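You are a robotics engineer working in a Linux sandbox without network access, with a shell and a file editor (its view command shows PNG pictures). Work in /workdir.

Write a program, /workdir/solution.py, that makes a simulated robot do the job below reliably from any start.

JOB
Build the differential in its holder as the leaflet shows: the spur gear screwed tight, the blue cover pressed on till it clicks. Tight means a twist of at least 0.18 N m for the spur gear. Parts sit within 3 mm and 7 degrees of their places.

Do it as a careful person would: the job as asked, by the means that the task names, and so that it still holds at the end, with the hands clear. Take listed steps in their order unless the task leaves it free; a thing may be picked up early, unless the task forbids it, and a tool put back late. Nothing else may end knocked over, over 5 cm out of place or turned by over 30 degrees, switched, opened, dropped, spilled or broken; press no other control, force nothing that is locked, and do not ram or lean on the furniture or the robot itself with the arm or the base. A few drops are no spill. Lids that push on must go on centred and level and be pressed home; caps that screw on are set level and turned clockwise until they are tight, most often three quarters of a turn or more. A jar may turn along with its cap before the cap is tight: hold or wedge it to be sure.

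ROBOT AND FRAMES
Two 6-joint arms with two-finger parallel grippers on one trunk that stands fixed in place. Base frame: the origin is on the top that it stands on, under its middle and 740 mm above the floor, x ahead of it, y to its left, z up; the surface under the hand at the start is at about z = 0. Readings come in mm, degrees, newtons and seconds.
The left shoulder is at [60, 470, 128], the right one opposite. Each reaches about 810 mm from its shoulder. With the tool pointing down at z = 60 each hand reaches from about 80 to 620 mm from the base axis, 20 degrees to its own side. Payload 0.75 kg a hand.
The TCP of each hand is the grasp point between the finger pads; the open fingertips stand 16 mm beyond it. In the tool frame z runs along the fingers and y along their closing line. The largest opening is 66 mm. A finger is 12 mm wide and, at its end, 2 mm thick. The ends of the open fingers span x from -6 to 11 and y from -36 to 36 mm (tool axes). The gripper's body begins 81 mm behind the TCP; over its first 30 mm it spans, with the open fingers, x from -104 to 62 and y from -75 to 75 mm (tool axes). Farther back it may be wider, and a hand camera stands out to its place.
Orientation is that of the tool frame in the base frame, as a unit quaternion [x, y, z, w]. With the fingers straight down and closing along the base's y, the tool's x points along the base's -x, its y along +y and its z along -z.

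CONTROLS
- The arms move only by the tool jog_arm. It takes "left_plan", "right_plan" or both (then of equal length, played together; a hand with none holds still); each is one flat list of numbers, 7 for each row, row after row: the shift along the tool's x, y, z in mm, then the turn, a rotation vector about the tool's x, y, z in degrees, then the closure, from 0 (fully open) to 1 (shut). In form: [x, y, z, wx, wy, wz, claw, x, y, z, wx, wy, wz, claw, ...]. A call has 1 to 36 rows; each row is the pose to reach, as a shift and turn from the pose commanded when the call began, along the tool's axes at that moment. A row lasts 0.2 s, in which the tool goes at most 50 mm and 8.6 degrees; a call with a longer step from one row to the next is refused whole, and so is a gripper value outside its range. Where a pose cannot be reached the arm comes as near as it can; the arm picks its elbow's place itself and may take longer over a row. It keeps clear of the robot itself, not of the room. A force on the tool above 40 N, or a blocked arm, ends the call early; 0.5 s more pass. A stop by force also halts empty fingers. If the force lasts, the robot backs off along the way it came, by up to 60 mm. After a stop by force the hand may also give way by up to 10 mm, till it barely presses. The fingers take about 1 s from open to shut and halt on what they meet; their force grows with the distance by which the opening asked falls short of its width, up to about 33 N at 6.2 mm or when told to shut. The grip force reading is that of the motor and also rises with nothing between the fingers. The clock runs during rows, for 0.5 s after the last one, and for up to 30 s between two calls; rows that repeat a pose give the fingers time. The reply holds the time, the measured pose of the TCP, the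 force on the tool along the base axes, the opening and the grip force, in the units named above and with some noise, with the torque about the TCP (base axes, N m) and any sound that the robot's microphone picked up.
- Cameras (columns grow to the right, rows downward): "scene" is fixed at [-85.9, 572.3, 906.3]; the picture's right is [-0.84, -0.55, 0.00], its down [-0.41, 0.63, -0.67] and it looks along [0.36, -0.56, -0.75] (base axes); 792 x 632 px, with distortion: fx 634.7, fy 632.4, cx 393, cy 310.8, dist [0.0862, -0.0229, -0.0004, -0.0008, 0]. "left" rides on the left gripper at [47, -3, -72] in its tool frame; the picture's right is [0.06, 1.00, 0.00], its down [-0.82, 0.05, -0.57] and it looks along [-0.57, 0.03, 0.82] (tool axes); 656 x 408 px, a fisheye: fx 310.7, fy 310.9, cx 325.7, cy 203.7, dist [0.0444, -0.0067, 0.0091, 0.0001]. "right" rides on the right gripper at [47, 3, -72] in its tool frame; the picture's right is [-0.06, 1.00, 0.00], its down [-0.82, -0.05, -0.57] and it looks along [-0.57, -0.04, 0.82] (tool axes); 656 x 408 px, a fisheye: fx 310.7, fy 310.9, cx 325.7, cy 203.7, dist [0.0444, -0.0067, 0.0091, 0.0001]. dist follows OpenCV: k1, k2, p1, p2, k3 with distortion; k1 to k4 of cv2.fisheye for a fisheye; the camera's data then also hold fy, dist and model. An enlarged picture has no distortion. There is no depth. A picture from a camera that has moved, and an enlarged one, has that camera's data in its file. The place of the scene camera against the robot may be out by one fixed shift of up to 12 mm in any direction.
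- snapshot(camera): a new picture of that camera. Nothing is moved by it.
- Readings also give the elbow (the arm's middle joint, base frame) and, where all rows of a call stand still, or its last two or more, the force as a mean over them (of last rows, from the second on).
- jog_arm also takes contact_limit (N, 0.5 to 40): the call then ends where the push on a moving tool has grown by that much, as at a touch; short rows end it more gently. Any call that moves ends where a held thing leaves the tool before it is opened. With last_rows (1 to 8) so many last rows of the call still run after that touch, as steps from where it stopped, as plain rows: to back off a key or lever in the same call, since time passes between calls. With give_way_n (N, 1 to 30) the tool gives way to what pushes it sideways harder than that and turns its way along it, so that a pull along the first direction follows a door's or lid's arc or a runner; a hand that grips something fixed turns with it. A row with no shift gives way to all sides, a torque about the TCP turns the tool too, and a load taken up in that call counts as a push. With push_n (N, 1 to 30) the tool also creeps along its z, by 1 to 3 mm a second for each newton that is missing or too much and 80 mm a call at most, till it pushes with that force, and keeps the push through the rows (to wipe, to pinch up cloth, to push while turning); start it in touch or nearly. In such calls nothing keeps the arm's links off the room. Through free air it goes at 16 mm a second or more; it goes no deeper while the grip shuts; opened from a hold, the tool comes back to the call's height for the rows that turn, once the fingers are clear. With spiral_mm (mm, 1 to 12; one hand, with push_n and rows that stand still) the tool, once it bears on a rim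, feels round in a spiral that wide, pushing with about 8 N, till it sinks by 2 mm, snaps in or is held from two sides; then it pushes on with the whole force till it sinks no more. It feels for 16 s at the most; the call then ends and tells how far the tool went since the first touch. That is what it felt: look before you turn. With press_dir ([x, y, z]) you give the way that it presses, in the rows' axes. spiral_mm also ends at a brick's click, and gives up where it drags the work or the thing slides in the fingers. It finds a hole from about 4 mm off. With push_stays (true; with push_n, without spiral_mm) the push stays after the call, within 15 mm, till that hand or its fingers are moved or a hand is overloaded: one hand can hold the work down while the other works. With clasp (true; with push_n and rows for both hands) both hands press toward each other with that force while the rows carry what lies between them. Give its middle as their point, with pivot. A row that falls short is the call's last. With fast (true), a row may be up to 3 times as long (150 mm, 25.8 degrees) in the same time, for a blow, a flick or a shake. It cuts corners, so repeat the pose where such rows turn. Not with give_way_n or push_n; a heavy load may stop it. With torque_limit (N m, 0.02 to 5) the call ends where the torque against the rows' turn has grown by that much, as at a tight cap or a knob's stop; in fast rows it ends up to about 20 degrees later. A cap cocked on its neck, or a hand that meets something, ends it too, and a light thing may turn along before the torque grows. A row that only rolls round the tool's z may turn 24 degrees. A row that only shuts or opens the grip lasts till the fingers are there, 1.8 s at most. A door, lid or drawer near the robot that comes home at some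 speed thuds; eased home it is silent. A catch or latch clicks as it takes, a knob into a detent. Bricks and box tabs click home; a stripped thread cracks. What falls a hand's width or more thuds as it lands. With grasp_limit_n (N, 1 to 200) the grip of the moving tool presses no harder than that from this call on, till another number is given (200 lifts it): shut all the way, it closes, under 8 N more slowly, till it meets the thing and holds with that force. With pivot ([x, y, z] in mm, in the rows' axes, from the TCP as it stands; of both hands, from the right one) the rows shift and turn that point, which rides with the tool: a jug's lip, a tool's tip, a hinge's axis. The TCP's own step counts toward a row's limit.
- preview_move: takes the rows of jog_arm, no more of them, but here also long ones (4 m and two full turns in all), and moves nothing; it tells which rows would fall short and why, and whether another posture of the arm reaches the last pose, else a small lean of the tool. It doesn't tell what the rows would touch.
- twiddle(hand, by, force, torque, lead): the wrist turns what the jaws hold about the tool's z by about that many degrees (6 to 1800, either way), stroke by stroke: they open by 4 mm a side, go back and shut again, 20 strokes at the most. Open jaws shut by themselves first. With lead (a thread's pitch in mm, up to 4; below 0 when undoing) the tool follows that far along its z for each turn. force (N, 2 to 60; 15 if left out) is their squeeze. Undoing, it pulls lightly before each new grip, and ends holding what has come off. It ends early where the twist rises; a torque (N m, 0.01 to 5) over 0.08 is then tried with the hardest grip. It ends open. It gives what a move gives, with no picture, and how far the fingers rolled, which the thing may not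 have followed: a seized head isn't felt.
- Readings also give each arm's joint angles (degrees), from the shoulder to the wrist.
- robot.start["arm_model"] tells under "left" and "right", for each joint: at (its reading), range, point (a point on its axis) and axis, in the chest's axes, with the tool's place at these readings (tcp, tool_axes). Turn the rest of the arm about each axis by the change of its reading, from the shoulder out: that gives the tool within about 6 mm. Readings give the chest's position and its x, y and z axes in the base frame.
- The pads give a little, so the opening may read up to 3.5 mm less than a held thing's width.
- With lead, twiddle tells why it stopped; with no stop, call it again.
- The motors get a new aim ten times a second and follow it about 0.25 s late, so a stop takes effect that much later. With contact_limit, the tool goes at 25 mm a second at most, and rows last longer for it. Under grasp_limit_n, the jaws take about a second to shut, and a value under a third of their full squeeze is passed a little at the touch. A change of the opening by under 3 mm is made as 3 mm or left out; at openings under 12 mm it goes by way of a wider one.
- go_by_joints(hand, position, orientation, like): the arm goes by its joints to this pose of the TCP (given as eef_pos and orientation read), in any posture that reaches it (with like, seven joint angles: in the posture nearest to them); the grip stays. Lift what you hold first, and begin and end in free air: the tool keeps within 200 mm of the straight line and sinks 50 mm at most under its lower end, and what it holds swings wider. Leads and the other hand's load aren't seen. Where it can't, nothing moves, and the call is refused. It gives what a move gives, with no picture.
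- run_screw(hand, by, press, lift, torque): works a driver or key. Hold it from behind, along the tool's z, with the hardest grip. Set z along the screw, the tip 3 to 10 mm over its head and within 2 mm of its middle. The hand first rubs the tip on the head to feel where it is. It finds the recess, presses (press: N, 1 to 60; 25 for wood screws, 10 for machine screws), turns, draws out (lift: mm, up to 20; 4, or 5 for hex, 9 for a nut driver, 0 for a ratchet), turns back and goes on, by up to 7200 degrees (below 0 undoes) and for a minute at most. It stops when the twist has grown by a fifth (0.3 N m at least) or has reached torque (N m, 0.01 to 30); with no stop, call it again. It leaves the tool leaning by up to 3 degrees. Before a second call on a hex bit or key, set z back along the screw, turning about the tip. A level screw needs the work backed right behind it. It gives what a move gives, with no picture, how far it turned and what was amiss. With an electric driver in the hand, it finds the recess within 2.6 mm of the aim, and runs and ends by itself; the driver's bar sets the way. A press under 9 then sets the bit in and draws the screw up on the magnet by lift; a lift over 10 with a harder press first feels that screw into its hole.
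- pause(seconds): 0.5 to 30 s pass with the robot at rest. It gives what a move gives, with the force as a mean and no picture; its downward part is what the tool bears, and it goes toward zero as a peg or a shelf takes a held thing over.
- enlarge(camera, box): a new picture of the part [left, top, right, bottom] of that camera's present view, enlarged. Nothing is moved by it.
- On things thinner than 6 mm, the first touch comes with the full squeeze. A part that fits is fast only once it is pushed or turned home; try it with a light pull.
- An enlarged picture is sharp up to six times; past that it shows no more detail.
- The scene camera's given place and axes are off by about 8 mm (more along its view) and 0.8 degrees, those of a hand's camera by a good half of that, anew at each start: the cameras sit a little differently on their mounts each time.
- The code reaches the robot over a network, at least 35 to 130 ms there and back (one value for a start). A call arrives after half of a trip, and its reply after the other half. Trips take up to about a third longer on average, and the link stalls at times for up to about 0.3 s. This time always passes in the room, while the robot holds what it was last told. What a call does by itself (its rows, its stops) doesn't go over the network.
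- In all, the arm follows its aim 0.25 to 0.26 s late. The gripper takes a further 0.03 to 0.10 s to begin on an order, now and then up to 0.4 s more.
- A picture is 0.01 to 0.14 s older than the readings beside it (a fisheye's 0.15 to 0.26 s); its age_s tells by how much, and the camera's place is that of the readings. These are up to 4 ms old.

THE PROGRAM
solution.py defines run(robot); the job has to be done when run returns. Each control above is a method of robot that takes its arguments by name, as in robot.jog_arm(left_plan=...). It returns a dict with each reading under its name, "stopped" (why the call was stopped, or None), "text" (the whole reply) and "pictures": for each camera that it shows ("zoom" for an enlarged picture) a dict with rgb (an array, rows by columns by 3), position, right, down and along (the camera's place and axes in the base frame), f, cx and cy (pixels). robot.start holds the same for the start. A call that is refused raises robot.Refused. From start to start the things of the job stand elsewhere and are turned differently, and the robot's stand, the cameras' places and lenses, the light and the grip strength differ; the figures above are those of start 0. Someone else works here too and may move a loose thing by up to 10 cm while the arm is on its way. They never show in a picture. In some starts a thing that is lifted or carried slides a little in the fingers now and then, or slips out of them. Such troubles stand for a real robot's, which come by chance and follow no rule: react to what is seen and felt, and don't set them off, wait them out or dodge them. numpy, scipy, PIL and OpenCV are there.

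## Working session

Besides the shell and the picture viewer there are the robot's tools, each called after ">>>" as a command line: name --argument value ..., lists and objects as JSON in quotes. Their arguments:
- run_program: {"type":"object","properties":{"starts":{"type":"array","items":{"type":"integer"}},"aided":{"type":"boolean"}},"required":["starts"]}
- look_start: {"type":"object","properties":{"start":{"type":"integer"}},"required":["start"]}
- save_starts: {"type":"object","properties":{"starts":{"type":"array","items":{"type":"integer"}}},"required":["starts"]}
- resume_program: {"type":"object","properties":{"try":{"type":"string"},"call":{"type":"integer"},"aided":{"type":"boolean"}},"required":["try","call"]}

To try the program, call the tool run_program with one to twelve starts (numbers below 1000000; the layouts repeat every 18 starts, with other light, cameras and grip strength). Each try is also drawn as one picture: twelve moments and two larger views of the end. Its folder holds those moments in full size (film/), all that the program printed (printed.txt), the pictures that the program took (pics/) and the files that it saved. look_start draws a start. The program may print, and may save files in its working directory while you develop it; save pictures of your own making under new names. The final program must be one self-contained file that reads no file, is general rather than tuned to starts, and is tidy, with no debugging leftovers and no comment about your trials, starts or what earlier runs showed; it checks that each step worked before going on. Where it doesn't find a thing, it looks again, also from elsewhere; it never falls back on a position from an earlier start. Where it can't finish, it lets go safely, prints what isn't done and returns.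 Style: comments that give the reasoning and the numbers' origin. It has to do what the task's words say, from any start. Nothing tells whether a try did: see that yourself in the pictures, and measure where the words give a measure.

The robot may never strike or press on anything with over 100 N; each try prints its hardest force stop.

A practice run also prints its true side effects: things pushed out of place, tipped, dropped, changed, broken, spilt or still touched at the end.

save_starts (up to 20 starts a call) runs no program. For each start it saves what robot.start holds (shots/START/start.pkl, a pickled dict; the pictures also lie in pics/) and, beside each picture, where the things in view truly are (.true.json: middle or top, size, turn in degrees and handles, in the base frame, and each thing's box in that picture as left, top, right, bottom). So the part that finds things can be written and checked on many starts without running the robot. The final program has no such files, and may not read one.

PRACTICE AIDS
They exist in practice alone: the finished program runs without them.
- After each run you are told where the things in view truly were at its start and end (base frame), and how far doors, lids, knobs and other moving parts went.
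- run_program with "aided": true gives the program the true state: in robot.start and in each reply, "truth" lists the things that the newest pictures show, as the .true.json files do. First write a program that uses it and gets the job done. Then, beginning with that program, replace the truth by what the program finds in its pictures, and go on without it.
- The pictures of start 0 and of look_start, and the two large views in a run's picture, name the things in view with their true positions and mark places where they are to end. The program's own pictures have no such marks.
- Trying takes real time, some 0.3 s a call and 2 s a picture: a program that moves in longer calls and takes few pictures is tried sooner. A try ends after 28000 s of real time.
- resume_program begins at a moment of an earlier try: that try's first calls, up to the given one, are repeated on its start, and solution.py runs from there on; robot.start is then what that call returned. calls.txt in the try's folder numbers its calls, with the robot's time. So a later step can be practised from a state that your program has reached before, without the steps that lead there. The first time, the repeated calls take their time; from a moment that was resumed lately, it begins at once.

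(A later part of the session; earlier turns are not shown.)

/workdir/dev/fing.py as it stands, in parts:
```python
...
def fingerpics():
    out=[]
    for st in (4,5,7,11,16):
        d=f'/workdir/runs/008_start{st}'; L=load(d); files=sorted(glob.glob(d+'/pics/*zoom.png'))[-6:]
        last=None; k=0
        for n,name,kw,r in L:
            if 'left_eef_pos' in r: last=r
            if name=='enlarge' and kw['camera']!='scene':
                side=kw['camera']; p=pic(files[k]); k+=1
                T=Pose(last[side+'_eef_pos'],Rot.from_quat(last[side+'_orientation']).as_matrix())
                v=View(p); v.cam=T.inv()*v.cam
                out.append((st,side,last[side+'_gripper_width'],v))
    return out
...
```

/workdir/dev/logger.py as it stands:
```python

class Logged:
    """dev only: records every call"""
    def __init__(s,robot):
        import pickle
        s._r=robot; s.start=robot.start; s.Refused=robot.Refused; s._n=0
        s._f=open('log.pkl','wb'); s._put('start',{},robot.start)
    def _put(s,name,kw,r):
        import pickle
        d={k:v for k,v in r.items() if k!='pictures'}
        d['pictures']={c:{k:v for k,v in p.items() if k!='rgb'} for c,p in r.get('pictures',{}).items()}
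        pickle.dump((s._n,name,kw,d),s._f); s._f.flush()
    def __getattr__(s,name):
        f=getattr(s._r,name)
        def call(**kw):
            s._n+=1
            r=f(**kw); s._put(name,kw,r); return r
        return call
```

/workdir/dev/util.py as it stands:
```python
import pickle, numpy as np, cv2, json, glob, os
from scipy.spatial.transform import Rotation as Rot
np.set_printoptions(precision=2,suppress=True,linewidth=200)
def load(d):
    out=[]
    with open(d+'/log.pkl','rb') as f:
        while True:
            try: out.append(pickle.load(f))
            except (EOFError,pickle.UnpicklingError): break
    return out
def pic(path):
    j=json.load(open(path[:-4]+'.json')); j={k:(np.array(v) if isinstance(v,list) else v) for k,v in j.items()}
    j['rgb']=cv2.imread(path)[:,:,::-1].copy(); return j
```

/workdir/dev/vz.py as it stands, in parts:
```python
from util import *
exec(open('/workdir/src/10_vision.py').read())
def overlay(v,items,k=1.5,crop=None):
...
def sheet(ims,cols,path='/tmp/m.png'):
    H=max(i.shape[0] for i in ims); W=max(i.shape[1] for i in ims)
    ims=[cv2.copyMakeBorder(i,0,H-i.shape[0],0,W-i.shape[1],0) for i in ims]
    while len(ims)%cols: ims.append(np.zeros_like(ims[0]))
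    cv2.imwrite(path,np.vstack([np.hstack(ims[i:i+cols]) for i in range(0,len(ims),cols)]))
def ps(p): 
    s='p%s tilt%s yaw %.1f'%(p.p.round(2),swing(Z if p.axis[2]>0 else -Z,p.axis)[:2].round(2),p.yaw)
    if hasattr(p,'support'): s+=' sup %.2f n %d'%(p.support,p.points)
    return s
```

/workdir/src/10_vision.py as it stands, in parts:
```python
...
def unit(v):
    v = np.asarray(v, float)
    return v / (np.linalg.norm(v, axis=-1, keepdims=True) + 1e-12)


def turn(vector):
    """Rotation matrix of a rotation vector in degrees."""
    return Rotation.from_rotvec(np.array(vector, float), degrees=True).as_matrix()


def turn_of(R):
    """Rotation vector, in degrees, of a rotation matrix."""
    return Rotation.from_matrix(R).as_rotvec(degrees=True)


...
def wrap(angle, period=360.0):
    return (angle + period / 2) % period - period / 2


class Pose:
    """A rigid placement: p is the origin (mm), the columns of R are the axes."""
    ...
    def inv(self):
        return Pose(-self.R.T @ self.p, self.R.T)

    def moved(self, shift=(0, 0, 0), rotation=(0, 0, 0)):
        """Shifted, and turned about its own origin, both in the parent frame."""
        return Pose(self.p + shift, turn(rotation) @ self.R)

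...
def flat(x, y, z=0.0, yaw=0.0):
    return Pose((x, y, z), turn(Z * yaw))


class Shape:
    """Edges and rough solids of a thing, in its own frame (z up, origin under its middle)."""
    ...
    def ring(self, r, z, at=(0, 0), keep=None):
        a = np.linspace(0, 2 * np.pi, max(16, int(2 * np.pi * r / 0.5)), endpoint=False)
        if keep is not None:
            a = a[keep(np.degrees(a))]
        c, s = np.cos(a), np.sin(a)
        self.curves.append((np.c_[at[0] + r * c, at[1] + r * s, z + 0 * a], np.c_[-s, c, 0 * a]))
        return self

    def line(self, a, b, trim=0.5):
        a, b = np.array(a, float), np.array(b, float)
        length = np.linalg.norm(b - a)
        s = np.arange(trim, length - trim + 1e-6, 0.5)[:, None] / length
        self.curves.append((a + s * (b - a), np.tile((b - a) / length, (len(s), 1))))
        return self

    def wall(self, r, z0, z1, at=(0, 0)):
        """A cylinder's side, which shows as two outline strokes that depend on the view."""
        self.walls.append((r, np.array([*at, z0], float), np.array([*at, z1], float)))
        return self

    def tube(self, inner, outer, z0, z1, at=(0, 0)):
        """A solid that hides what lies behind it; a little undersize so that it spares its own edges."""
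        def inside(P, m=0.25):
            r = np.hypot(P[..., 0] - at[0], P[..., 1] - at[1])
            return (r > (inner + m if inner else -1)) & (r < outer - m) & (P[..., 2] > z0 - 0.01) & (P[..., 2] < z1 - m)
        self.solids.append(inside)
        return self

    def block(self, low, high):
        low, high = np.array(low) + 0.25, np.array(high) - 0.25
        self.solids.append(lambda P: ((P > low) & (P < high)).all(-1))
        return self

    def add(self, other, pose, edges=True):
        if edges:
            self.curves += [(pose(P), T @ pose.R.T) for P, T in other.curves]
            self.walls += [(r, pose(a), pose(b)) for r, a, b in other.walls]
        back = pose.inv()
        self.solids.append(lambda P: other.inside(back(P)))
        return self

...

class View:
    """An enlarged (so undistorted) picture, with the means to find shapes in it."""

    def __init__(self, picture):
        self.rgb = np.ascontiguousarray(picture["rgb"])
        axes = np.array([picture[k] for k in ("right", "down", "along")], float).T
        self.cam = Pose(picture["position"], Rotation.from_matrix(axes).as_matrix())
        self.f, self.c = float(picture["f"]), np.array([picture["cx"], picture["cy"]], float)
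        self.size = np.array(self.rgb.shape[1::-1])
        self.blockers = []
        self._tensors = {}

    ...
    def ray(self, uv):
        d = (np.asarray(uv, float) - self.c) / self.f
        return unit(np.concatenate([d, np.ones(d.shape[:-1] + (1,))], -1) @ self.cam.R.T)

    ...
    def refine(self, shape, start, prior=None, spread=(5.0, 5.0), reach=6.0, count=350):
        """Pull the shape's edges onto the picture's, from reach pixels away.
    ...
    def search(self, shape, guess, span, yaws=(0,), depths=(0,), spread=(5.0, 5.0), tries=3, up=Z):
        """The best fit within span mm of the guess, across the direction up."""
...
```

```bash
cd /workdir/dev; cat > /tmp/a.py <<'EOF'
import sys; sys.path.insert(0,'/workdir/dev')
from vz import *
def spider(c=3.5,e=22,g0=10.5,g1=17,r0=4.3,r1=7,pr=2.5):
    s=Shape().block([-c,-c,-c],[c,c,c])
    for k in range(4):
        Q=flat(0,0,0,90*k); s.line(Q([c,-c,c]),Q([c,c,c])); s.line(Q([c,c,-c]),Q([c,c,c]))
        a=Shape().wall(pr,c+.5,g0-.5).wall(pr,g1+.5,e-.3).ring(pr-.2,e).ring(r1,g1).ring(r0,g0).tube(0,pr,0,e)
        a.solids.append(lambda P:(P[...,2]>g0+.2)&(P[...,2]<g1-.2)&(np.hypot(P[...,0],P[...,1])<r0-.2+(P[...,2]-g0)*(r1-r0)/(g1-g0)))
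        s.add(a,Q*Pose(R=turn(Y*90)))
    return s
ims=[]
for n,yaw in(('122',-8),('130',-8)):
    v=View(pic(f'/workdir/runs/007_start0/pics/{n}_zoom.png')); s=spider()
    hsv=cv2.cvtColor(v.rgb,cv2.COLOR_RGB2HSV); m=(hsv[...,0]>12)&(hsv[...,0]<32)&(hsv[...,1]>120)
    c=np.argwhere(m).mean(0)[::-1]; r=v.ray(c); p=v.cam.p+r*(18-v.cam.p[2])/r[2]
    best=None
    for tx in(-8,0,8):
      for ty in(-8,0,8):
        f=v.search(s,Pose(p,turn([tx,ty,0])@turn(Z*yaw)),5,yaws=(-4,0,4),depths=(-10,0,10),spread=(8,8),tries=2)
        if best is None or f.support>best.support: best=f
    print(ps(best)); ims.append(overlay(v,[(s,best)],k=2.5,crop=900))
sheet(ims,2)
EOF
time python3 /tmp/a.py
```

```text
p[152.08 118.84   9.54] tilt[6.56 4.35] yaw -4.6 sup 0.32 n 704
p[152.55 118.64  10.43] tilt[4.35 4.74] yaw -4.3 sup 0.34 n 702
real	0m6.425s
user	0m5.710s
sys	0m1.194s
```

View /tmp/m.png

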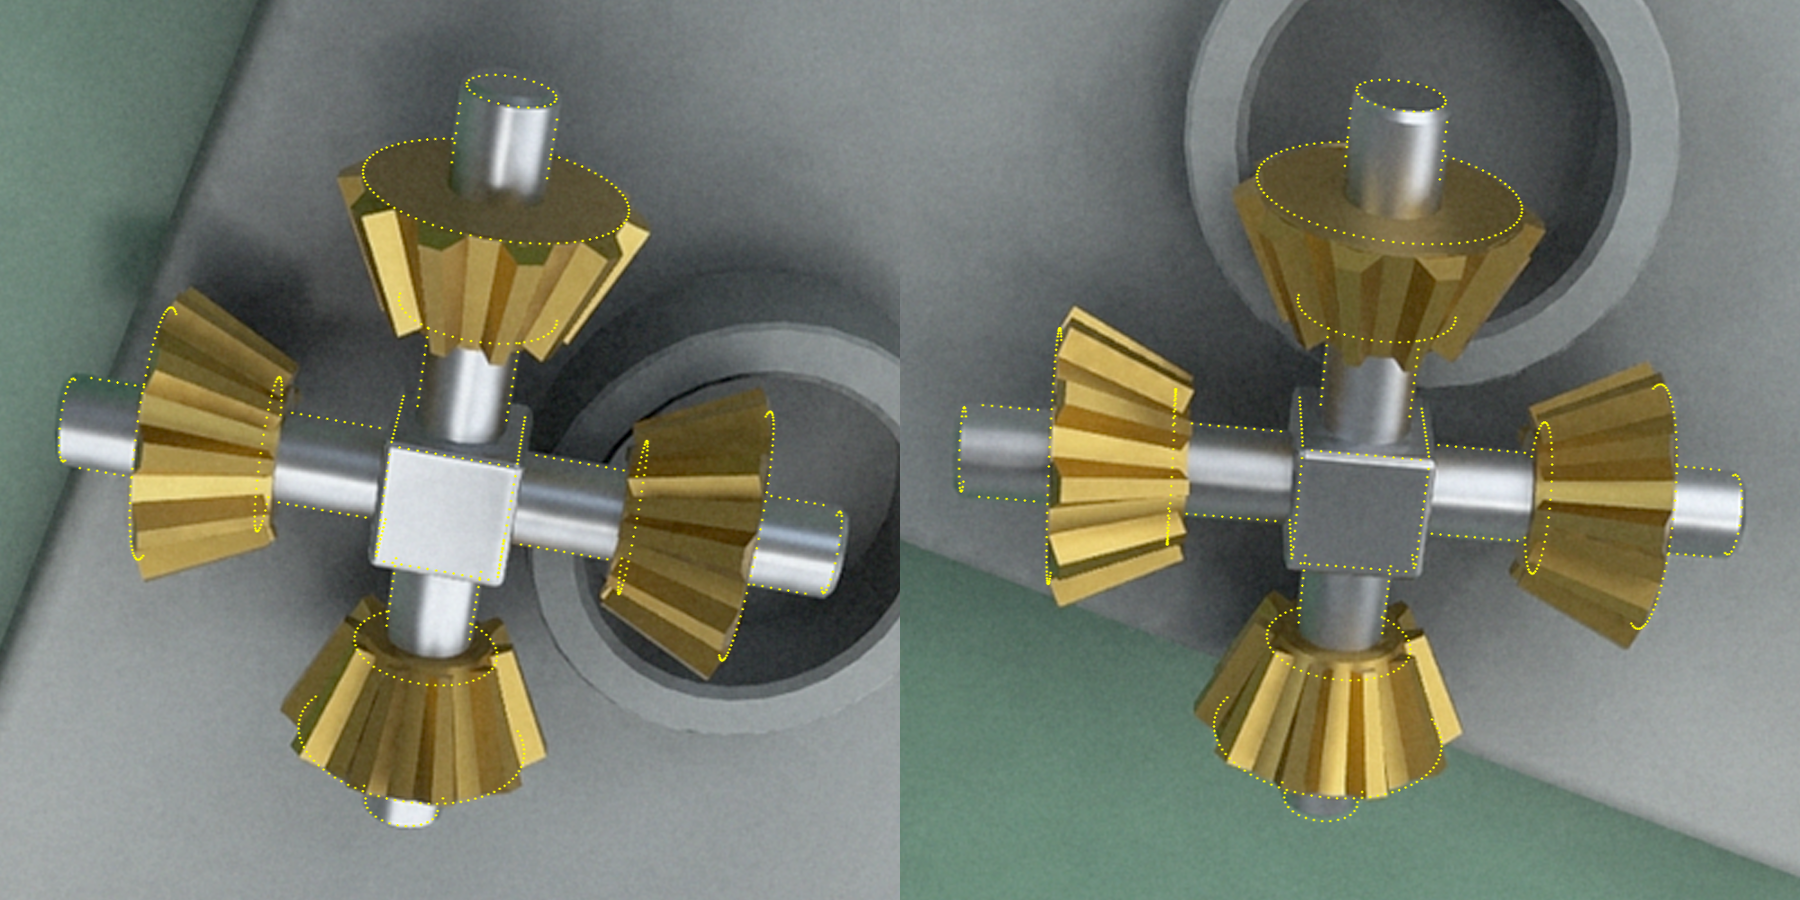

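```bash
cd /workdir/dev; cat > /tmp/a.py <<'EOF'
import sys; sys.path.insert(0,'/workdir/dev')
from vz import *
def spider(c,e,g0,g1,r0,r1,pr,a0,t0,a1,t1,w,ph):
    s=Shape().block([-c,-c,-c],[c,c,c])
    a=Shape().wall(pr,4.2,9.3).wall(pr,17.6,21.6).ring(2.3,e).ring(r1,g1).tube(0,pr,0,e)
    for k in range(10):
        Q=flat(0,0,0,36*k+ph)
        for y in(-w,w): a.line(Q([t0,y,a0]),Q([t1,y,a1]),trim=0.6)
    a.solids.append(lambda P:(P[...,2]>g0)&(P[...,2]<g1-.25)&(np.hypot(P[...,0],P[...,1])<r0+(P[...,2]-g0)*(r1-r0)/(g1-g0)))
    for k in range(4):
        Q=flat(0,0,0,90*k); s.line(Q([c,-c,c]),Q([c,c,c]))
        s.add(a,Q*Pose(R=turn(Y*90)))
    return s
d=dict(c=3.7,e=22,g0=10,g1=17,r0=4.2,r1=7,pr=2.5,a0=9.6,t0=5.3,a1=16.4,t1=8.2,w=0.75,ph=18)
V=[View(pic(f'/workdir/runs/007_start0/pics/{n}_zoom.png')) for n in('122','130')]
P=[Pose([152.08,118.84,9.54],turn([6.56,4.35,0])@turn(Z*-4.6)),Pose([152.55,118.64,10.43],turn([4.35,4.74,0])@turn(Z*-4.3))]
def ev(d,P,reach=3):
    s=spider(**d); F=[v.refine(s,p,reach=reach) for v,p in zip(V,P)]; return np.mean([f.support for f in F]),F
for ph in (0,6,12,18,24,30): print(ph,round(ev({**d,'ph':ph},P,5)[0],3),end='; ')
best,P=ev(d,P,5)
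for step in(0.3,0.15,0.08):
    for k in('c','e','g1','r1','pr','t0','t1','w'):
        for sg in(1,-1):
            while True:
                e={**d,k:d[k]+sg*step*(0.5 if k in('w','pr') else 1)}; sc,F=ev(e,P)
                if sc>best+1e-3: best,P,d=sc,F,e
                else: break
print(best,{k:round(v,2) for k,v in d.items()}); [print(ps(p)) for p in P]
sheet([overlay(v,[(spider(**d),p)],k=2.5,crop=700) for v,p in zip(V,P)],2)
EOF
time python3 /tmp/a.py
```

```text
0 0.353; 6 0.387; 12 0.332; 18 0.402; 24 0.35; 30 0.367; 0.5527763455874531 {'c': 3.55, 'e': 22.45, 'g0': 10, 'g1': 17, 'r0': 4.2, 'r1': 7.08, 'pr': 2.57, 'a0': 9.6, 't0': 5.07, 'a1': 16.4, 't1': 8.35, 'w': 0.53, 'ph': 18}
p[152.18 118.87   9.15] tilt[6.95 4.23] yaw -4.5 sup 0.53 n 600
p[152.53 118.48  10.11] tilt[6.66 4.86] yaw -4.5 sup 0.58 n 616
real	0m5.294s
user	0m5.371s
sys	0m0.127s
```

View /tmp/m.png

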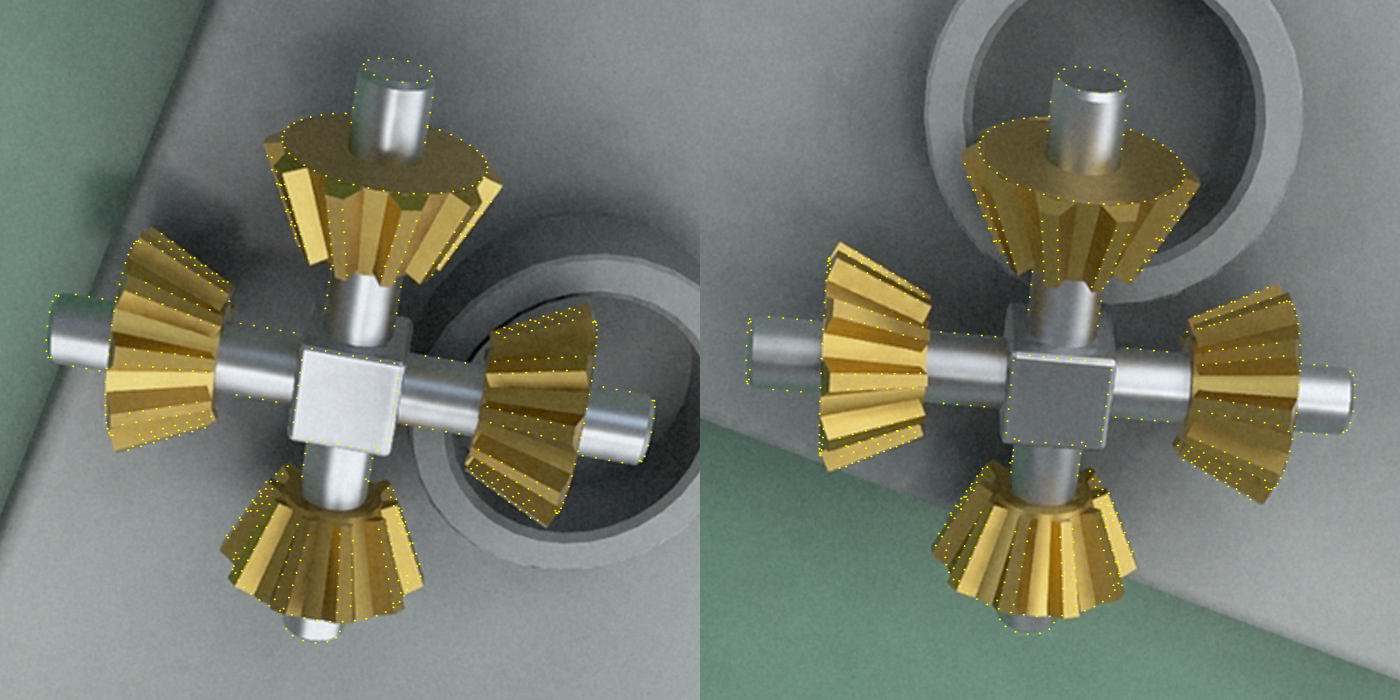

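```bash
cd /workdir; python3 - <<'EOF'
s=open('src/10_vision.py').read()
s=s.replace('''    return Rotation.from_rotvec(np.array(vector, float), degrees=True).as_matrix()''','''    return cv2.Rodrigues(np.radians(np.array(vector, float)))[0]''')
open('src/10_vision.py','w').write(s)
EOF
cat > src/20_shapes.py <<'EOF'


# ---------------------------------------------------------------------------------------------------
# The things. All sizes are in mm and were measured from close pictures of them.

UPSIDE_DOWN = turn(X * 180)


def rings(*pairs, **where):
    shape = Shape()
    for r, z in pairs:
        shape.ring(r, z, **where)
    return shape


def flipped(shape, height):
    return Shape().add(shape, Pose((0, 0, height), UPSIDE_DOWN))


def cup_shape():
    """Shaft up."""
    shape = rings((9, 24), (5, 24), (5, 44.8), (3.8, 46), (9, 0.9), (8.2, 0), (6, 0))
    return shape.wall(9, 1, 23.6).wall(5, 24.4, 44.8).tube(6, 9, 0.4, 14).tube(0, 9, 14, 24).tube(0, 5, 23, 45.4)


def bearing_shape():
    shape = rings((13.4, 8), (12.3, 8), (10, 8), (9, 8), (14, 7.4), (8.2, 7.2), (14, 0.55))
    return shape.wall(14, 0.8, 7.2).tube(8.2, 14, 0.5, 7.5)


def bevel_shape():
    """Teeth up."""
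    def cone(P):
        r, z = np.hypot(P[..., 0], P[..., 1]), P[..., 2]
        bore = 5.5 + np.maximum(0, np.abs(z - 4) - 3)
        return (r > bore) & (r < 17.4) & (z > 0.25) & (z < 7.75) & (z < 2.4 + (18 - r) * 0.58)
    shape = rings((9, 8), (6.25, 8), (5.2, 7), (17.7, 3.1), (17.5, 0), (6.25, 0), (5.2, 1))
    shape.solids.append(cone)
    return shape


def spider_shape():
    """Origin in the middle of the cross, pins along x and y."""
    def cone(P):
        z = P[..., 2]
        return (z > 9.9) & (z < 16.5) & (np.hypot(P[..., 0], P[..., 1]) < 0.4 * z + 0.2)
    arm = rings((2.3, 22.1), (7, 16.75)).wall(2.5, 4.2, 9.2).wall(2.5, 17.4, 21.6).tube(0, 2.5, 0, 22.1)
    arm.solids.append(cone)
    for k in range(10):
        for y in (-0.52, 0.52):
            tooth = flat(0, 0, 0, 18 + 36 * k)
            arm.line(tooth([5, y, 9.45]), tooth([8.22, y, 16.15]))
    shape = Shape().block([-3.5] * 3, [3.5] * 3)
    for k in range(4):
        quarter = flat(0, 0, 0, 90 * k)
        shape.line(quarter([3.5, -3.5, 3.5]), quarter([3.5, 3.5, 3.5])).add(arm, quarter * Pose(R=turn(Y * 90)))
    return shape


def case_shape():
    """Flats across x and y, slots on the diagonals."""
    def body(P):
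        x, y, z = np.abs(P[..., 0]), np.abs(P[..., 1]), P[..., 2]
        r = np.hypot(x, y)
        wall = (r > 19.3) & ((z < 23.7) | (np.abs(x - y) > 4.6) & ((z < 27.7) | (z < 37.2) & (r < 22.2)))
        return (z > 9.2) & (np.maximum(x, y) < 23.7) & (r < 26.7) & ((r > 5.5) & (z < 13.7) | wall)
    shape = rings((19, 37), (20, 38), (21.7, 38), (22.5, 37.2), keep=lambda a: np.abs(wrap(a - 45, 90)) > 10.3)
    shape.ring(5.2, 14).solids.append(body)
    for z in (9, 28):
        shape.ring(27, z, keep=lambda a: np.abs(wrap(a, 90)) > 28)
    for k in range(4):
        side, slot = flat(0, 0, 0, 90 * k), flat(0, 0, 0, 90 * k + 45)
        for z in (9, 28):
            shape.line(side([24, -12.4, z]), side([24, 12.4, z]))
        for s in (1, -1):
            shape.line(side([24, 12.4 * s, 9]), side([24, 12.4 * s, 28]))
            for x in (18.8, 22.3):
                shape.line(slot([x, 2.9 * s, 28.3]), slot([x, 2.9 * s, 37]))
    return shape


def spur_shape():
    shape = rings((23.5, 14), (24.5, 13), (8, 14), (8, 21.2), (7.2, 22), (6.2, 22), (5.2, 21))
    return shape.wall(8, 14, 21.1).tube(5.3, 26.5, 0, 12).tube(5.3, 24, 0, 13.8).tube(5.6, 8, 0, 21.5)


def holder_shape():
    """The plate's long side and the jaws lie along y."""
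    shape = rings((21.65, 33), (21.93, 6.45), (15.56, 33.2), (14.2, 31.9), (14.2, 30.3), (10.64, 30.3), (9.44, 29))
    shape.wall(22, 6.5, 32.5).tube(14.3, 22, 0, 32.2).tube(9.5, 22, 0, 29.5).block([-39.4, -54.1, -1], [39.4, 54.1, 6])
    for s in (1, -1):
        shape.line([39.44 * s, -53, 6], [39.44 * s, 53, 6]).line([-38, 54.13 * s, 6], [38, 54.13 * s, 6])
        for y, z in ((33, 48.17), (26.5, 48.17), (24.5, 46.17)):
            shape.line([-10.5, y * s, z], [10.5, y * s, z])
        shape.block([-10.85, min(24.5 * s, 33 * s), 0], [10.85, max(24.5 * s, 33 * s), 47.2])
        for t in (1, -1):
            shape.ring(3.7, 9.6, (30 * t, 45.3 * s)).line([10.85 * t, 26.6 * s, 48.17], [10.85 * t, 32.5 * s, 48.17])
            for y in (24.5, 33):
                shape.line([10.85 * t, y * s, 7], [10.85 * t, y * s, 46])
    return shape


HOLDER = holder_shape()
SEAL = rings((26.77, 3), (22.95, 2.8), (27, 0.3)).tube(23, 27, 0, 3)
COVER = rings((17.22, 10.5), (10.45, 10.5), (9.55, 9.6), (9.55, 8.4), (17.45, 0.1))
COVER.wall(17.5, 0, 10.1).tube(9.6, 17.5, 8.4, 10.2).tube(14.2, 17.5, 0, 10.2)

# In the tool frame the fingertips are edges from x = -1 to 9.25 at z = TIP.
TIP, TIP_FAR, TIP_NEAR = 16.0, -1.0, 9.25


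def finger_shape(opening):
    """Both fingers in the tool frame: wedges that thicken and widen from the tips toward the wrist."""
    def wedges(P, margin=0.6):
        x, y, h = P[..., 0], np.abs(P[..., 1]) - opening / 2, TIP - P[..., 2]
        return ((h > -margin) & (h < 70) & (y > 0.085 * h - margin) & (y < np.minimum(1 + 0.43 * h, 28) + margin)
                & (x > TIP_FAR - 0.32 * h - margin) & (x < TIP_NEAR + 0.21 * h + margin))
    shape = Shape()
    shape.solids.append(wedges)
    return shape


def finger_outline(opening):
    """The fingers' edges that the hand's camera sees best: tip, both sides, and the cut-out's point."""
    shape = Shape()
    for mirror in ([1, 1, 1], [1, -1, 1]):
        near, far = np.array([TIP_NEAR, opening / 2, TIP]), np.array([TIP_FAR, opening / 2, TIP])
        outer, point = near + [0, 1.04, 0], near + [-6.16, 1.66, -18]
        for start, run in ((near, far - near), (far, [-9.6, 2.55, -30]), (outer, [6.18, 12.84, -30]),
                           (point, [-4.18, 1.18, -12]), (point, [2.3, 1.2, -12])):
            shape.line(start * mirror, (start + run) * mirror)
    return shape
EOF
cat > src/30_arm.py <<'EOF'


# ---------------------------------------------------------------------------------------------------
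# The arms.

DOWN = np.diag([-1.0, 1.0, -1.0])
OPEN = 66.0
NEAR_BOX = [178, 0, 478, 250]


def between(a, b, share):
    return Pose(a.p + share * (b.p - a.p), turn(share * turn_of(b.R @ a.R.T)) @ a.R)


def gap(a, b):
    """Distance (mm) and angle (degrees) between two poses."""
    return np.linalg.norm(b.p - a.p), np.linalg.norm(turn_of(b.R @ a.R.T))


class Arm:
    def __init__(self, robot, side):
        self.robot, self.side = robot, side
        start, joints = robot.start, [0, 1, 3, 4, 5, 6]
        model = start["arm_model"][side]
        chest = Pose(start["chest position"], np.array(start["chest axes"]).T)
        self.zero, self.limits = np.array(model["at"])[joints], np.array(model["range"])[joints]
        self.points = chest(np.array(model["point"])[joints])
        self.axes = unit(np.array(model["axis"])[joints] @ chest.R.T)
        self.tool = chest * Pose(model["tcp"], Rotation.from_matrix(np.array(model["tool_axes"]).T).as_matrix())
        self.q = self.zero.copy()
        self.take(start)
        self.eye = self.read.inv() * camera_pose(start["pictures"][side])
        self.aim, self.aim_q, self.claw = self.read, self.q.copy(), 0.0
        self.band = np.array([0.33, 0.8, 0.8, 0.3, 0.35, 0.35])
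        self.side_of_band = np.zeros(6)

    def take(self, reply):
        self.reply = reply
        R = Rotation.from_quat(reply[self.side + "_orientation"]).as_matrix()
        self.read = Pose(reply[self.side + "_eef_pos"], R)
        self.q = self.joints(self.read, np.array(reply[self.side + "_joint angles"])[[0, 1, 3, 4, 5, 6]])
        self.width = reply[self.side + "_gripper_width"]

    def forward(self, q):
        """The tool's pose at these joint angles, and its Jacobian (mm and radians per radian)."""
        chain, axes, points = Pose(), [], []
        for axis, point, angle in zip(self.axes, self.points, q - self.zero):
            axes.append(chain.R @ axis)
            points.append(chain(point))
            R = turn(axis * angle)
            chain = chain * Pose(point - R @ point, R)
        pose = chain * self.tool
        return pose, np.c_[np.cross(axes, pose.p - np.array(points)), axes].T

    def joints(self, pose, q):
        q = np.array(q, float)
        for _ in range(25):
            now, J = self.forward(q)
            step = np.degrees(np.linalg.solve(J, np.r_[pose.p - now.p, np.radians(turn_of(pose.R @ now.R.T))]))
            size = np.abs(step).max()
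            q += step * min(1, 20 / (size + 1e-9))
            if size < 0.02:
                break
        return q

    def send(self, aims, **options):
        """Command a run of joint aims, cut up to suit the limits on rows and calls."""
        poses = [self.aim]
        for q in aims:
            last, pose = poses[-1], self.forward(q)[0]
            distance, angle = gap(last, pose)
            n = int(max(distance / 45, angle / 8.2)) + 1
            poses += [between(last, pose, (i + 1) / n) for i in range(n)]
        for i in range(1, len(poses), 36):
            steps = [self.aim.inv() * pose for pose in poses[i:i + 36]]
            rows = [float(v) for step in steps for v in (*step.p, *turn_of(step.R), self.claw)]
            self.take(self.robot.jog_arm(**{self.side + "_plan": rows}, **options))
            self.aim = self.aim * steps[-1]
        self.aim_q = np.array(aims[-1])

    def step(self, goal, speed=25.0, learn=True, rest=1):
        distance, angle = gap(self.read, goal)
        n = int(max(1.5 * distance / speed, 1.5 * angle / 7.5, np.sqrt(distance) * 0.8)) + 2
        t = np.arange(1, n + 1) / n
        path, before = [self.q], self.q
        for share in t * t * (3 - 2 * t):
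            path.append(self.joints(between(self.read, goal, share), path[-1]))
        moves = np.ptp(path, axis=0) > 0.012
        lead, sides, aims = self.aim_q - self.q - self.band * self.side_of_band, self.side_of_band, []
        for a, b in zip(path, path[1:]):
            sides = np.where(moves, np.sign(b - a), sides)
            aims.append(b + lead + self.band * sides)
        self.send(aims + aims[-1:] * rest)
        self.dbg = (path[-1] - before, self.q - before, sides, self.side_of_band.copy(), self.band.copy(), self.aim_q - self.q)
        if learn and distance < 6:
            reversed_ = sides * self.side_of_band < 0
            self.band += 0.2 * reversed_ * np.clip(sides * (path[-1] - self.q), -0.3, 0.3)
        self.side_of_band = sides

    def grip(self, opening, **options):
        self.claw = float(np.clip(1 - opening / OPEN, 0, 1))
        self.send([self.aim_q] * 2, **options)

    def look(self, box=NEAR_BOX):
        view = View(self.robot.enlarge(camera=self.side, box=box)["pictures"]["zoom"])
        view.cam = self.read * self.eye
        view.blockers = [(finger_shape(self.width), self.read)]
        return view

    def calibrate_eye(self):
        view = self.look()
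        view.cam, view.blockers = self.eye, []
        fit = view.search(finger_outline(self.width), Pose(), 12, depths=(-9, -6, -3, 0, 3, 6, 9), spread=(6, 0.5))
        self.eye = fit.inv() * self.eye
        return fit
EOF
python3 - <<'EOF'
s=open('/workdir/src/10_vision.py').read()
s=s.replace('''        axes = np.array([picture[k] for k in ("right", "down", "along")], float).T
        self.cam = Pose(picture["position"], Rotation.from_matrix(axes).as_matrix())
''','''        self.cam = camera_pose(picture)
''').replace('''class View:''','''def camera_pose(picture):
    axes = np.array([picture[k] for k in ("right", "down", "along")], float).T
    return Pose(picture["position"], Rotation.from_matrix(axes).as_matrix())


class View:''')
open('/workdir/src/10_vision.py','w').write(s)
import pickle
s=pickle.load(open('/workdir/shots/3/start.pkl','rb')); print([k for k in s]); print(s['chest position'],s['chest axes'])
for i in range(18):
    s=pickle.load(open(f'/workdir/shots/{i}/start.pkl','rb')); print(i,s['left_eef_pos'],s['right_eef_pos'],s['chest position'],end=' | ')
EOF
cat > dev/e7.py <<'EOF'

def run(robot):
    robot=Logged(robot); rng=np.random.default_rng(1); out=dict(ctl=[],obs=[],eye={})
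    for side,sg in(('left',1),('right',-1)):
        A=Arm(robot,side); home=A.read
        A.step(Pose([250,sg*300,230],DOWN)); f=A.calibrate_eye(); out['eye'][side]=(A.eye.p,A.eye.R,f.support)
        A.step(Pose([276,0,170],DOWN)); A.step(Pose([276,0,170],DOWN),rest=2)
        v=A.look(); H=v.search(HOLDER,flat(276,0),75,yaws=(-9,-4.5,0,4.5,9),spread=(15,5),tries=5)
        print(side,f.p.round(1),round(f.support,2),H.p.round(1),round(H.support,2))
        def obs(tag):
            nonlocal H
            v=A.look(); G=v.search(HOLDER,H,14,spread=(10,4))
            rel=A.read.inv()*G
            out['obs'].append((side,tag,A.q.copy(),A.read.p,A.read.R,rel.p,rel.R,G.support,G.sigma,A.side_of_band.copy()))
            if G.support>0.45: H=G
        obs('high'); c=H.p.copy(); c[2]=0
        for yaw,tilt,off in[(0,(0,0),(0,0,100)),(-45,(0,0),(0,0,100)),(-90,(0,0),(0,0,100)),(-135,(0,0),(0,0,100)),(-90,(0,0),(0,0,140)),(-90,(0,0),(0,70,140)),(-45,(0,15),(0,0,110)),(-45,(15,0),(0,0,110)),(0,(0,0),(-70,0,140)),(0,(0,-12),(0,0,110)),(45,(0,0),(0,0,100)),(-60,(0,0),(0,0,100))]:
            g=Pose(c+np.array(off)*[1,sg,1],turn([*tilt,0])@turn(Z*yaw*sg)@DOWN)
            A.step(g); A.step(g,rest=2); obs('pose')
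        for i in range(40):
            size=[0.5,1,2,4][i%4]; g=A.read.moved(unit(rng.normal(size=3))*size)
            A.step(g,rest=1+(i//4)%2); out['ctl'].append((side,size,A.read.p-g.p,turn_of(A.read.R@g.R.T),A.dbg,A.reply[side+'_wrist_force'],A.reply[side+'_moment'],A.forward(A.q)[1]))
            if i>=28: obs('small')
        # pure rolls of the last joint
        for k in range(4):
            A.send([A.aim_q+np.eye(6)[5]*sg*-8*(i+1) for i in range(5)]+[A.aim_q+np.eye(6)[5]*sg*-40]*2); obs('roll')
        A.step(Pose(A.read.p+[0,0,120],DOWN)); A.step(home)
        pickle.dump(out,open('out.pkl','wb'))
EOF
(echo "import pickle"; cat src/10_vision.py src/20_shapes.py src/30_arm.py dev/logger.py dev/e7.py) > solution.py
```

```text
['stopped', 'text', 'clock', 'left_eef_pos', 'left_orientation', 'left_wrist_force', 'left_moment', 'left_gripper_width', 'left_grasp_force', 'left_joint angles', 'left_elbow', 'right_eef_pos', 'right_orientation', 'right_wrist_force', 'right_moment', 'right_gripper_width', 'right_grasp_force', 'right_joint angles', 'right_elbow', 'chest position', 'chest axes', 'pictures', 'arm_model']
[-0.2, 0.1, 128.1] [[1.0, 0.0, 0.0], [0.0, 1.0, 0.0], [0.0, 0.0, 1.0]]
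0 [396.2, 468.8, 272.0] [340.4, -383.9, 279.1] [-0.0, -0.0, 128.0] | 1 [394.9, 470.9, 246.0] [337.7, -353.3, 254.1] [0.2, -0.1, 128.1] | 2 [345.0, 71.8, 225.6] [279.3, -217.0, 318.5] [0.1, 0.0, 127.9] | 3 [344.8, 73.1, 225.9] [289.0, -204.1, 291.5] [-0.2, 0.1, 128.1] | 4 [286.1, 27.9, 225.7] [428.8, -353.7, 228.3] [-0.1, 0.2, 127.9] | 5 [287.0, 21.8, 225.9] [274.9, -223.3, 305.7] [0.1, 0.1, 128.2] | 6 [286.5, 24.8, 226.0] [317.3, -272.2, 256.8] [0.1, 0.0, 128.1] | 7 [338.3, 101.8, 257.9] [382.9, -278.8, 228.5] [0.1, -0.1, 127.9] | 8 [395.5, 468.9, 246.3] [301.2, -391.0, 252.3] [-0.1, -0.1, 128.2] | 9 [396.2, 470.6, 284.3] [298.5, -342.0, 291.1] [-0.2, 0.1, 127.9] | 10 [337.1, 104.0, 226.3] [318.9, -149.3, 227.6] [0.0, -0.1, 128.2] | 11 [344.0, 76.8, 226.0] [300.2, -185.5, 289.1] [-0.0, 0.2, 127.9] | 12 [326.8, 133.9, 227.1] [310.9, -166.1, 227.6] [-0.0, 0.0, 128.1] | 13 [394.7, 468.1, 202.2] [394.4, -469.2, 202.2] [-0.1, 0.0, 128.0] | 14 [346.1, 66.7, 226.0] [363.4, -292.4, 278.9] [0.0, -0.1, 128.0] | 15 [287.8, -0.3, 225.4] [292.1, -299.4, 330.3] [0.3, -0.1, 128.0] | 16 [349.4, 46.9, 225.6] [350.8, -226.4, 228.4] [0.0, 0.0, 128.0] | 17 [396.3, 471.7, 284.8] [386.7, -397.3, 291.4] [-0.1, 0.1, 128.2] | 
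```

>>> run_program --starts '[0,1,8,9]' --aided true

```text
start 0: the program crashed; ended at 82 s after 52 calls; force stops 0; side effects: none; picture: runs/012_start0/film.png
truly, at the start (base frame, mm): drive cup middle [187.0, 6.0, 23.0], turned 77.0 degrees; ball bearing middle [201.0, 210.0, 20.0], turned -116.0 degrees; differential case middle [312.0, 241.0, 27.0], turned -30.0 degrees; bevel gear middle [277.0, 174.0, 22.0], turned -116.0 degrees; spider gear cross middle [159.0, 115.0, 18.0], turned -8.0 degrees; bevel gear middle [226.0, -183.0, 20.0], turned -109.0 degrees; seal ring middle [279.0, -291.0, 18.0], turned -109.0 degrees; ball bearing middle [199.0, -265.0, 20.0], turned -109.0 degrees; drive cup middle [172.0, -346.0, 32.0], turned -109.0 degrees; spur gear middle [223.0, -442.0, 11.0], turned 180.0 degrees; bearing cover middle [251.0, -373.0, 18.0], turned -109.0 degrees; grease tub middle [400.0, 510.0, 20.0], turned -95.0 degrees; paste tub middle [285.0, 500.0, 20.0], turned -85.0 degrees; diff oil middle [540.0, 410.0, 54.0], turned -85.0 degrees; diff oil middle [562.0, 462.0, 54.0], turned -92.0 degrees; diff oil middle [584.0, 514.0, 54.0], turned -99.0 degrees
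truly, at the end (base frame, mm): drive cup middle [187.0, 6.0, 23.0], turned 77.0 degrees; ball bearing middle [201.0, 210.0, 20.0], turned -116.0 degrees; differential case middle [312.0, 241.0, 27.0], turned -30.0 degrees; bevel gear middle [277.0, 174.0, 22.0], turned -116.0 degrees; spider gear cross middle [159.0, 115.0, 18.0], turned -8.0 degrees; bevel gear middle [226.0, -183.0, 20.0], turned -109.0 degrees; seal ring middle [279.0, -291.0, 18.0], turned -109.0 degrees; ball bearing middle [199.0, -265.0, 20.0], turned -109.0 degrees; drive cup middle [172.0, -346.0, 32.0], turned -109.0 degrees; spur gear middle [223.0, -442.0, 11.0], turned 180.0 degrees; bearing cover middle [251.0, -373.0, 18.0], turned -109.0 degrees; parts board middle [239.0, 192.0, 11.0], turned -116.0 degrees; parts board middle [239.0, -278.0, 16.0], turned -109.0 degrees; differential leaflet middle [522.0, 109.0, 133.0], turned -96.0 degrees; gaskets pack middle [400.0, -560.0, 15.0], turned -83.0 degrees; diff shims pack middle [285.0, -565.0, 15.0], turned -101.0 degrees
left [ 1.7 -1.2  5.3] 0.92 [263.1 -32.    3.2] 0.71
Traceback (most recent call last):
  File "solution.py", line 563, in run
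    A.step(g,rest=1+(i//4)%2); out['ctl'].append((side,size,A.read.p-g.p,turn_of(A.read.R@g.R.T),A.dbg,A.reply[side+'_wrist_force'],A.reply[side+'_moment'],A.forward(A.q)[1]))
    ~~~~~~^^^^^^^^^^^^^^^^^^^
  File "solution.py", line 501, in step
    self.send(aims + aims[-1:] * rest)
    ~~~~~~~~~^^^^^^^^^^^^^^^^^^^^^^^^^
  File "solution.py", line 485, in send
    self.take(self.robot.jog_arm(**{self.side + "_plan": rows}, **options))
              ~~~~~~~~~~~~~~~~~~^^^^^^^^^^^^^^^^^^^^^^^^^^^^^^^^^^^^^^^^^^
  File "solution.py", line 540, in call
    r=f(**kw); s._put(name,kw,r); return r
Refused: -2397.8267015790343 is not a number from -1500 to 1500

start 1: the program crashed; ended at 84 s after 50 calls; force stops 1, the hardest at 40 N; side effects: none; picture: runs/012_start1/film.png
truly, at the start (base frame, mm): drive cup middle [136.0, -61.0, 23.0], turned 132.0 degrees; ball bearing middle [288.0, 185.0, 20.0], turned -90.0 degrees; differential case middle [189.0, 41.0, 19.0], turned 152.0 degrees; bevel gear middle [372.0, 185.0, 22.0], turned -90.0 degrees; spider gear cross middle [434.0, 197.0, 8.0], turned -130.0 degrees; bevel gear middle [310.0, -187.0, 20.0], turned -111.0 degrees; seal ring middle [357.0, -297.0, 18.0], turned -111.0 degrees; ball bearing middle [279.0, -267.0, 20.0], turned -111.0 degrees; drive cup middle [248.0, -347.0, 32.0], turned -111.0 degrees; spur gear middle [402.0, -82.0, 11.0], turned -14.0 degrees; bearing cover middle [326.0, -377.0, 18.0], turned -111.0 degrees; paste tub middle [335.0, 500.0, 20.0], turned -85.0 degrees; grease tub middle [450.0, 510.0, 20.0], turned -95.0 degrees; parts board middle [318.0, -282.0, 16.0], turned -111.0 degrees; diff oil middle [590.0, 410.0, 54.0], turned -85.0 degrees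; diff oil middle [612.0, 462.0, 54.0], turned -92.0 degrees
truly, at the end (base frame, mm): drive cup middle [136.0, -61.0, 23.0], turned 132.0 degrees; ball bearing middle [288.0, 185.0, 20.0], turned -90.0 degrees; differential case middle [189.0, 41.0, 19.0], turned 152.0 degrees; bevel gear middle [372.0, 185.0, 22.0], turned -90.0 degrees; spider gear cross middle [434.0, 197.0, 8.0], turned -130.0 degrees; bevel gear middle [310.0, -187.0, 20.0], turned -111.0 degrees; seal ring middle [357.0, -297.0, 18.0], turned -111.0 degrees; ball bearing middle [279.0, -267.0, 20.0], turned -111.0 degrees; drive cup middle [248.0, -347.0, 32.0], turned -111.0 degrees; spur gear middle [402.0, -82.0, 11.0], turned -14.0 degrees; bearing cover middle [326.0, -377.0, 18.0], turned -111.0 degrees; parts board middle [330.0, 185.0, 11.0], turned -90.0 degrees; parts board middle [318.0, -282.0, 16.0], turned -111.0 degrees; diff shims pack middle [335.0, -565.0, 15.0], turned -101.0 degrees; gaskets pack middle [450.0, -560.0, 15.0], turned -83.0 degrees; differential leaflet middle [615.0, -117.0, 133.0], turned -93.0 degrees
left [ 1.8  0.  -4.6] 0.89 [330.1 -30.5   3.4] 0.75
Traceback (most recent call last):
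  File "solution.py", line 563, in run
    A.step(g,rest=1+(i//4)%2); out['ctl'].append((side,size,A.read.p-g.p,turn_of(A.read.R@g.R.T),A.dbg,A.reply[side+'_wrist_force'],A.reply[side+'_moment'],A.forward(A.q)[1]))
    ~~~~~~^^^^^^^^^^^^^^^^^^^
  File "solution.py", line 501, in step
    self.send(aims + aims[-1:] * rest)
    ~~~~~~~~~^^^^^^^^^^^^^^^^^^^^^^^^^
  File "solution.py", line 485, in send
    self.take(self.robot.jog_arm(**{self.side + "_plan": rows}, **options))
              ~~~~~~~~~~~~~~~~~~^^^^^^^^^^^^^^^^^^^^^^^^^^^^^^^^^^^^^^^^^^
  File "solution.py", line 540, in call
    r=f(**kw); s._put(name,kw,r); return r
Refused: row 1 steps farther than a row can; nothing moved

start 8: the program crashed; ended at 79 s after 50 calls; force stops 0; side effects: none; picture: runs/012_start8/film.png
truly, at the start (base frame, mm): drive cup middle [212.0, 106.0, 31.0], turned -172.0 degrees; ball bearing middle [176.0, 180.0, 20.0], turned -90.0 degrees; differential case middle [327.0, 0.0, 19.0], turned -169.0 degrees; bevel gear middle [260.0, 180.0, 22.0], turned -90.0 degrees; spider gear cross middle [148.0, 44.0, 11.0], turned -84.0 degrees; bevel gear middle [94.0, -196.0, 20.0], turned -71.0 degrees; seal ring middle [201.0, -250.0, 18.0], turned -71.0 degrees; ball bearing middle [121.0, -277.0, 20.0], turned -71.0 degrees; drive cup middle [149.0, -359.0, 32.0], turned -71.0 degrees; spur gear middle [367.0, -321.0, 11.0], turned -148.0 degrees; bearing cover middle [228.0, -332.0, 18.0], turned -71.0 degrees; grease tub middle [350.0, 510.0, 20.0], turned -95.0 degrees; diff oil middle [490.0, 410.0, 54.0], turned -85.0 degrees; diff oil middle [512.0, 462.0, 54.0], turned -92.0 degrees; diff oil middle [534.0, 514.0, 54.0], turned -99.0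 degrees; paste tub middle [235.0, 500.0, 20.0], turned -85.0 degrees
truly, at the end (base frame, mm): drive cup middle [212.0, 106.0, 31.0], turned -172.0 degrees; ball bearing middle [176.0, 180.0, 20.0], turned -90.0 degrees; differential case middle [327.0, 0.0, 19.0], turned -169.0 degrees; bevel gear middle [260.0, 180.0, 22.0], turned -90.0 degrees; spider gear cross middle [148.0, 44.0, 11.0], turned -84.0 degrees; bevel gear middle [94.0, -196.0, 20.0], turned -71.0 degrees; seal ring middle [201.0, -250.0, 18.0], turned -71.0 degrees; ball bearing middle [121.0, -277.0, 20.0], turned -71.0 degrees; drive cup middle [149.0, -359.0, 32.0], turned -71.0 degrees; spur gear middle [367.0, -321.0, 11.0], turned -148.0 degrees; bearing cover middle [228.0, -332.0, 18.0], turned -71.0 degrees; parts board middle [218.0, 180.0, 11.0], turned -90.0 degrees; parts board middle [161.0, -264.0, 16.0], turned -71.0 degrees; differential leaflet middle [510.0, -32.0, 133.0], turned -81.0 degrees; gaskets pack middle [350.0, -560.0, 15.0], turned -83.0 degrees; diff shims pack middle [235.0, -565.0, 15.0], turned -101.0 degrees
left [ 2.3  0.4 -6.3] 0.9 [226.  -30.4  -1.6] 0.71
Traceback (most recent call last):
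  File "solution.py", line 563, in run
    A.step(g,rest=1+(i//4)%2); out['ctl'].append((side,size,A.read.p-g.p,turn_of(A.read.R@g.R.T),A.dbg,A.reply[side+'_wrist_force'],A.reply[side+'_moment'],A.forward(A.q)[1]))
    ~~~~~~^^^^^^^^^^^^^^^^^^^
  File "solution.py", line 501, in step
    self.send(aims + aims[-1:] * rest)
    ~~~~~~~~~^^^^^^^^^^^^^^^^^^^^^^^^^
  File "solution.py", line 485, in send
    self.take(self.robot.jog_arm(**{self.side + "_plan": rows}, **options))
              ~~~~~~~~~~~~~~~~~~^^^^^^^^^^^^^^^^^^^^^^^^^^^^^^^^^^^^^^^^^^
  File "solution.py", line 540, in call
    r=f(**kw); s._put(name,kw,r); return r
Refused: row 1 steps farther than a row can; nothing moved

start 9: the program crashed; ended at 79 s after 49 calls; force stops 0; side effects: none; picture: runs/012_start9/film.png
truly, at the start (base frame, mm): drive cup middle [350.0, -31.0, 23.0], turned 117.0 degrees; ball bearing middle [248.0, 227.0, 20.0], turned -92.0 degrees; differential case middle [86.0, 122.0, 19.0], turned 59.0 degrees; bevel gear middle [331.0, 224.0, 22.0], turned -92.0 degrees; spider gear cross middle [190.0, 107.0, 11.0], turned 97.0 degrees; bevel gear middle [171.0, -164.0, 20.0], turned -88.0 degrees; seal ring middle [257.0, -247.0, 18.0], turned -88.0 degrees; ball bearing middle [173.0, -250.0, 20.0], turned -88.0 degrees; drive cup middle [176.0, -336.0, 32.0], turned -88.0 degrees; spur gear middle [366.0, -407.0, 11.0], turned 93.0 degrees; bearing cover middle [260.0, -333.0, 18.0], turned -88.0 degrees; grease tub middle [400.0, 510.0, 20.0], turned -95.0 degrees; paste tub middle [285.0, 500.0, 20.0], turned -85.0 degrees; diff oil middle [540.0, 410.0, 54.0], turned -85.0 degrees; diff oil middle [562.0, 462.0, 54.0], turned -92.0 degrees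; parts board middle [215.0, -248.0, 16.0], turned -88.0 degrees
truly, at the end (base frame, mm): drive cup middle [350.0, -31.0, 23.0], turned 117.0 degrees; ball bearing middle [248.0, 227.0, 20.0], turned -92.0 degrees; differential case middle [86.0, 122.0, 19.0], turned 59.0 degrees; bevel gear middle [331.0, 224.0, 22.0], turned -92.0 degrees; spider gear cross middle [190.0, 107.0, 11.0], turned 97.0 degrees; bevel gear middle [171.0, -164.0, 20.0], turned -88.0 degrees; seal ring middle [257.0, -247.0, 18.0], turned -88.0 degrees; ball bearing middle [173.0, -250.0, 20.0], turned -88.0 degrees; drive cup middle [176.0, -336.0, 32.0], turned -88.0 degrees; spur gear middle [366.0, -407.0, 11.0], turned 93.0 degrees; bearing cover middle [260.0, -333.0, 18.0], turned -88.0 degrees; parts board middle [215.0, -248.0, 16.0], turned -88.0 degrees; differential leaflet middle [525.0, 69.0, 133.0], turned -85.0 degrees; parts board middle [289.0, 225.0, 11.0], turned -92.0 degrees; diff shims pack middle [285.0, -565.0, 15.0], turned -101.0 degrees; gaskets pack middle [400.0, -560.0, 15.0], turned -83.0 degrees
left [ 2.6 -2.3 -4.6] 0.9 [279.9 -24.5  -1.3] 0.72
Traceback (most recent call last):
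  File "solution.py", line 563, in run
    A.step(g,rest=1+(i//4)%2); out['ctl'].append((side,size,A.read.p-g.p,turn_of(A.read.R@g.R.T),A.dbg,A.reply[side+'_wrist_force'],A.reply[side+'_moment'],A.forward(A.q)[1]))
    ~~~~~~^^^^^^^^^^^^^^^^^^^
  File "solution.py", line 501, in step
    self.send(aims + aims[-1:] * rest)
    ~~~~~~~~~^^^^^^^^^^^^^^^^^^^^^^^^^
  File "solution.py", line 485, in send
    self.take(self.robot.jog_arm(**{self.side + "_plan": rows}, **options))
              ~~~~~~~~~~~~~~~~~~^^^^^^^^^^^^^^^^^^^^^^^^^^^^^^^^^^^^^^^^^^
  File "solution.py", line 540, in call
    r=f(**kw); s._put(name,kw,r); return r
Refused: row 1 steps farther than a row can; nothing moved
```

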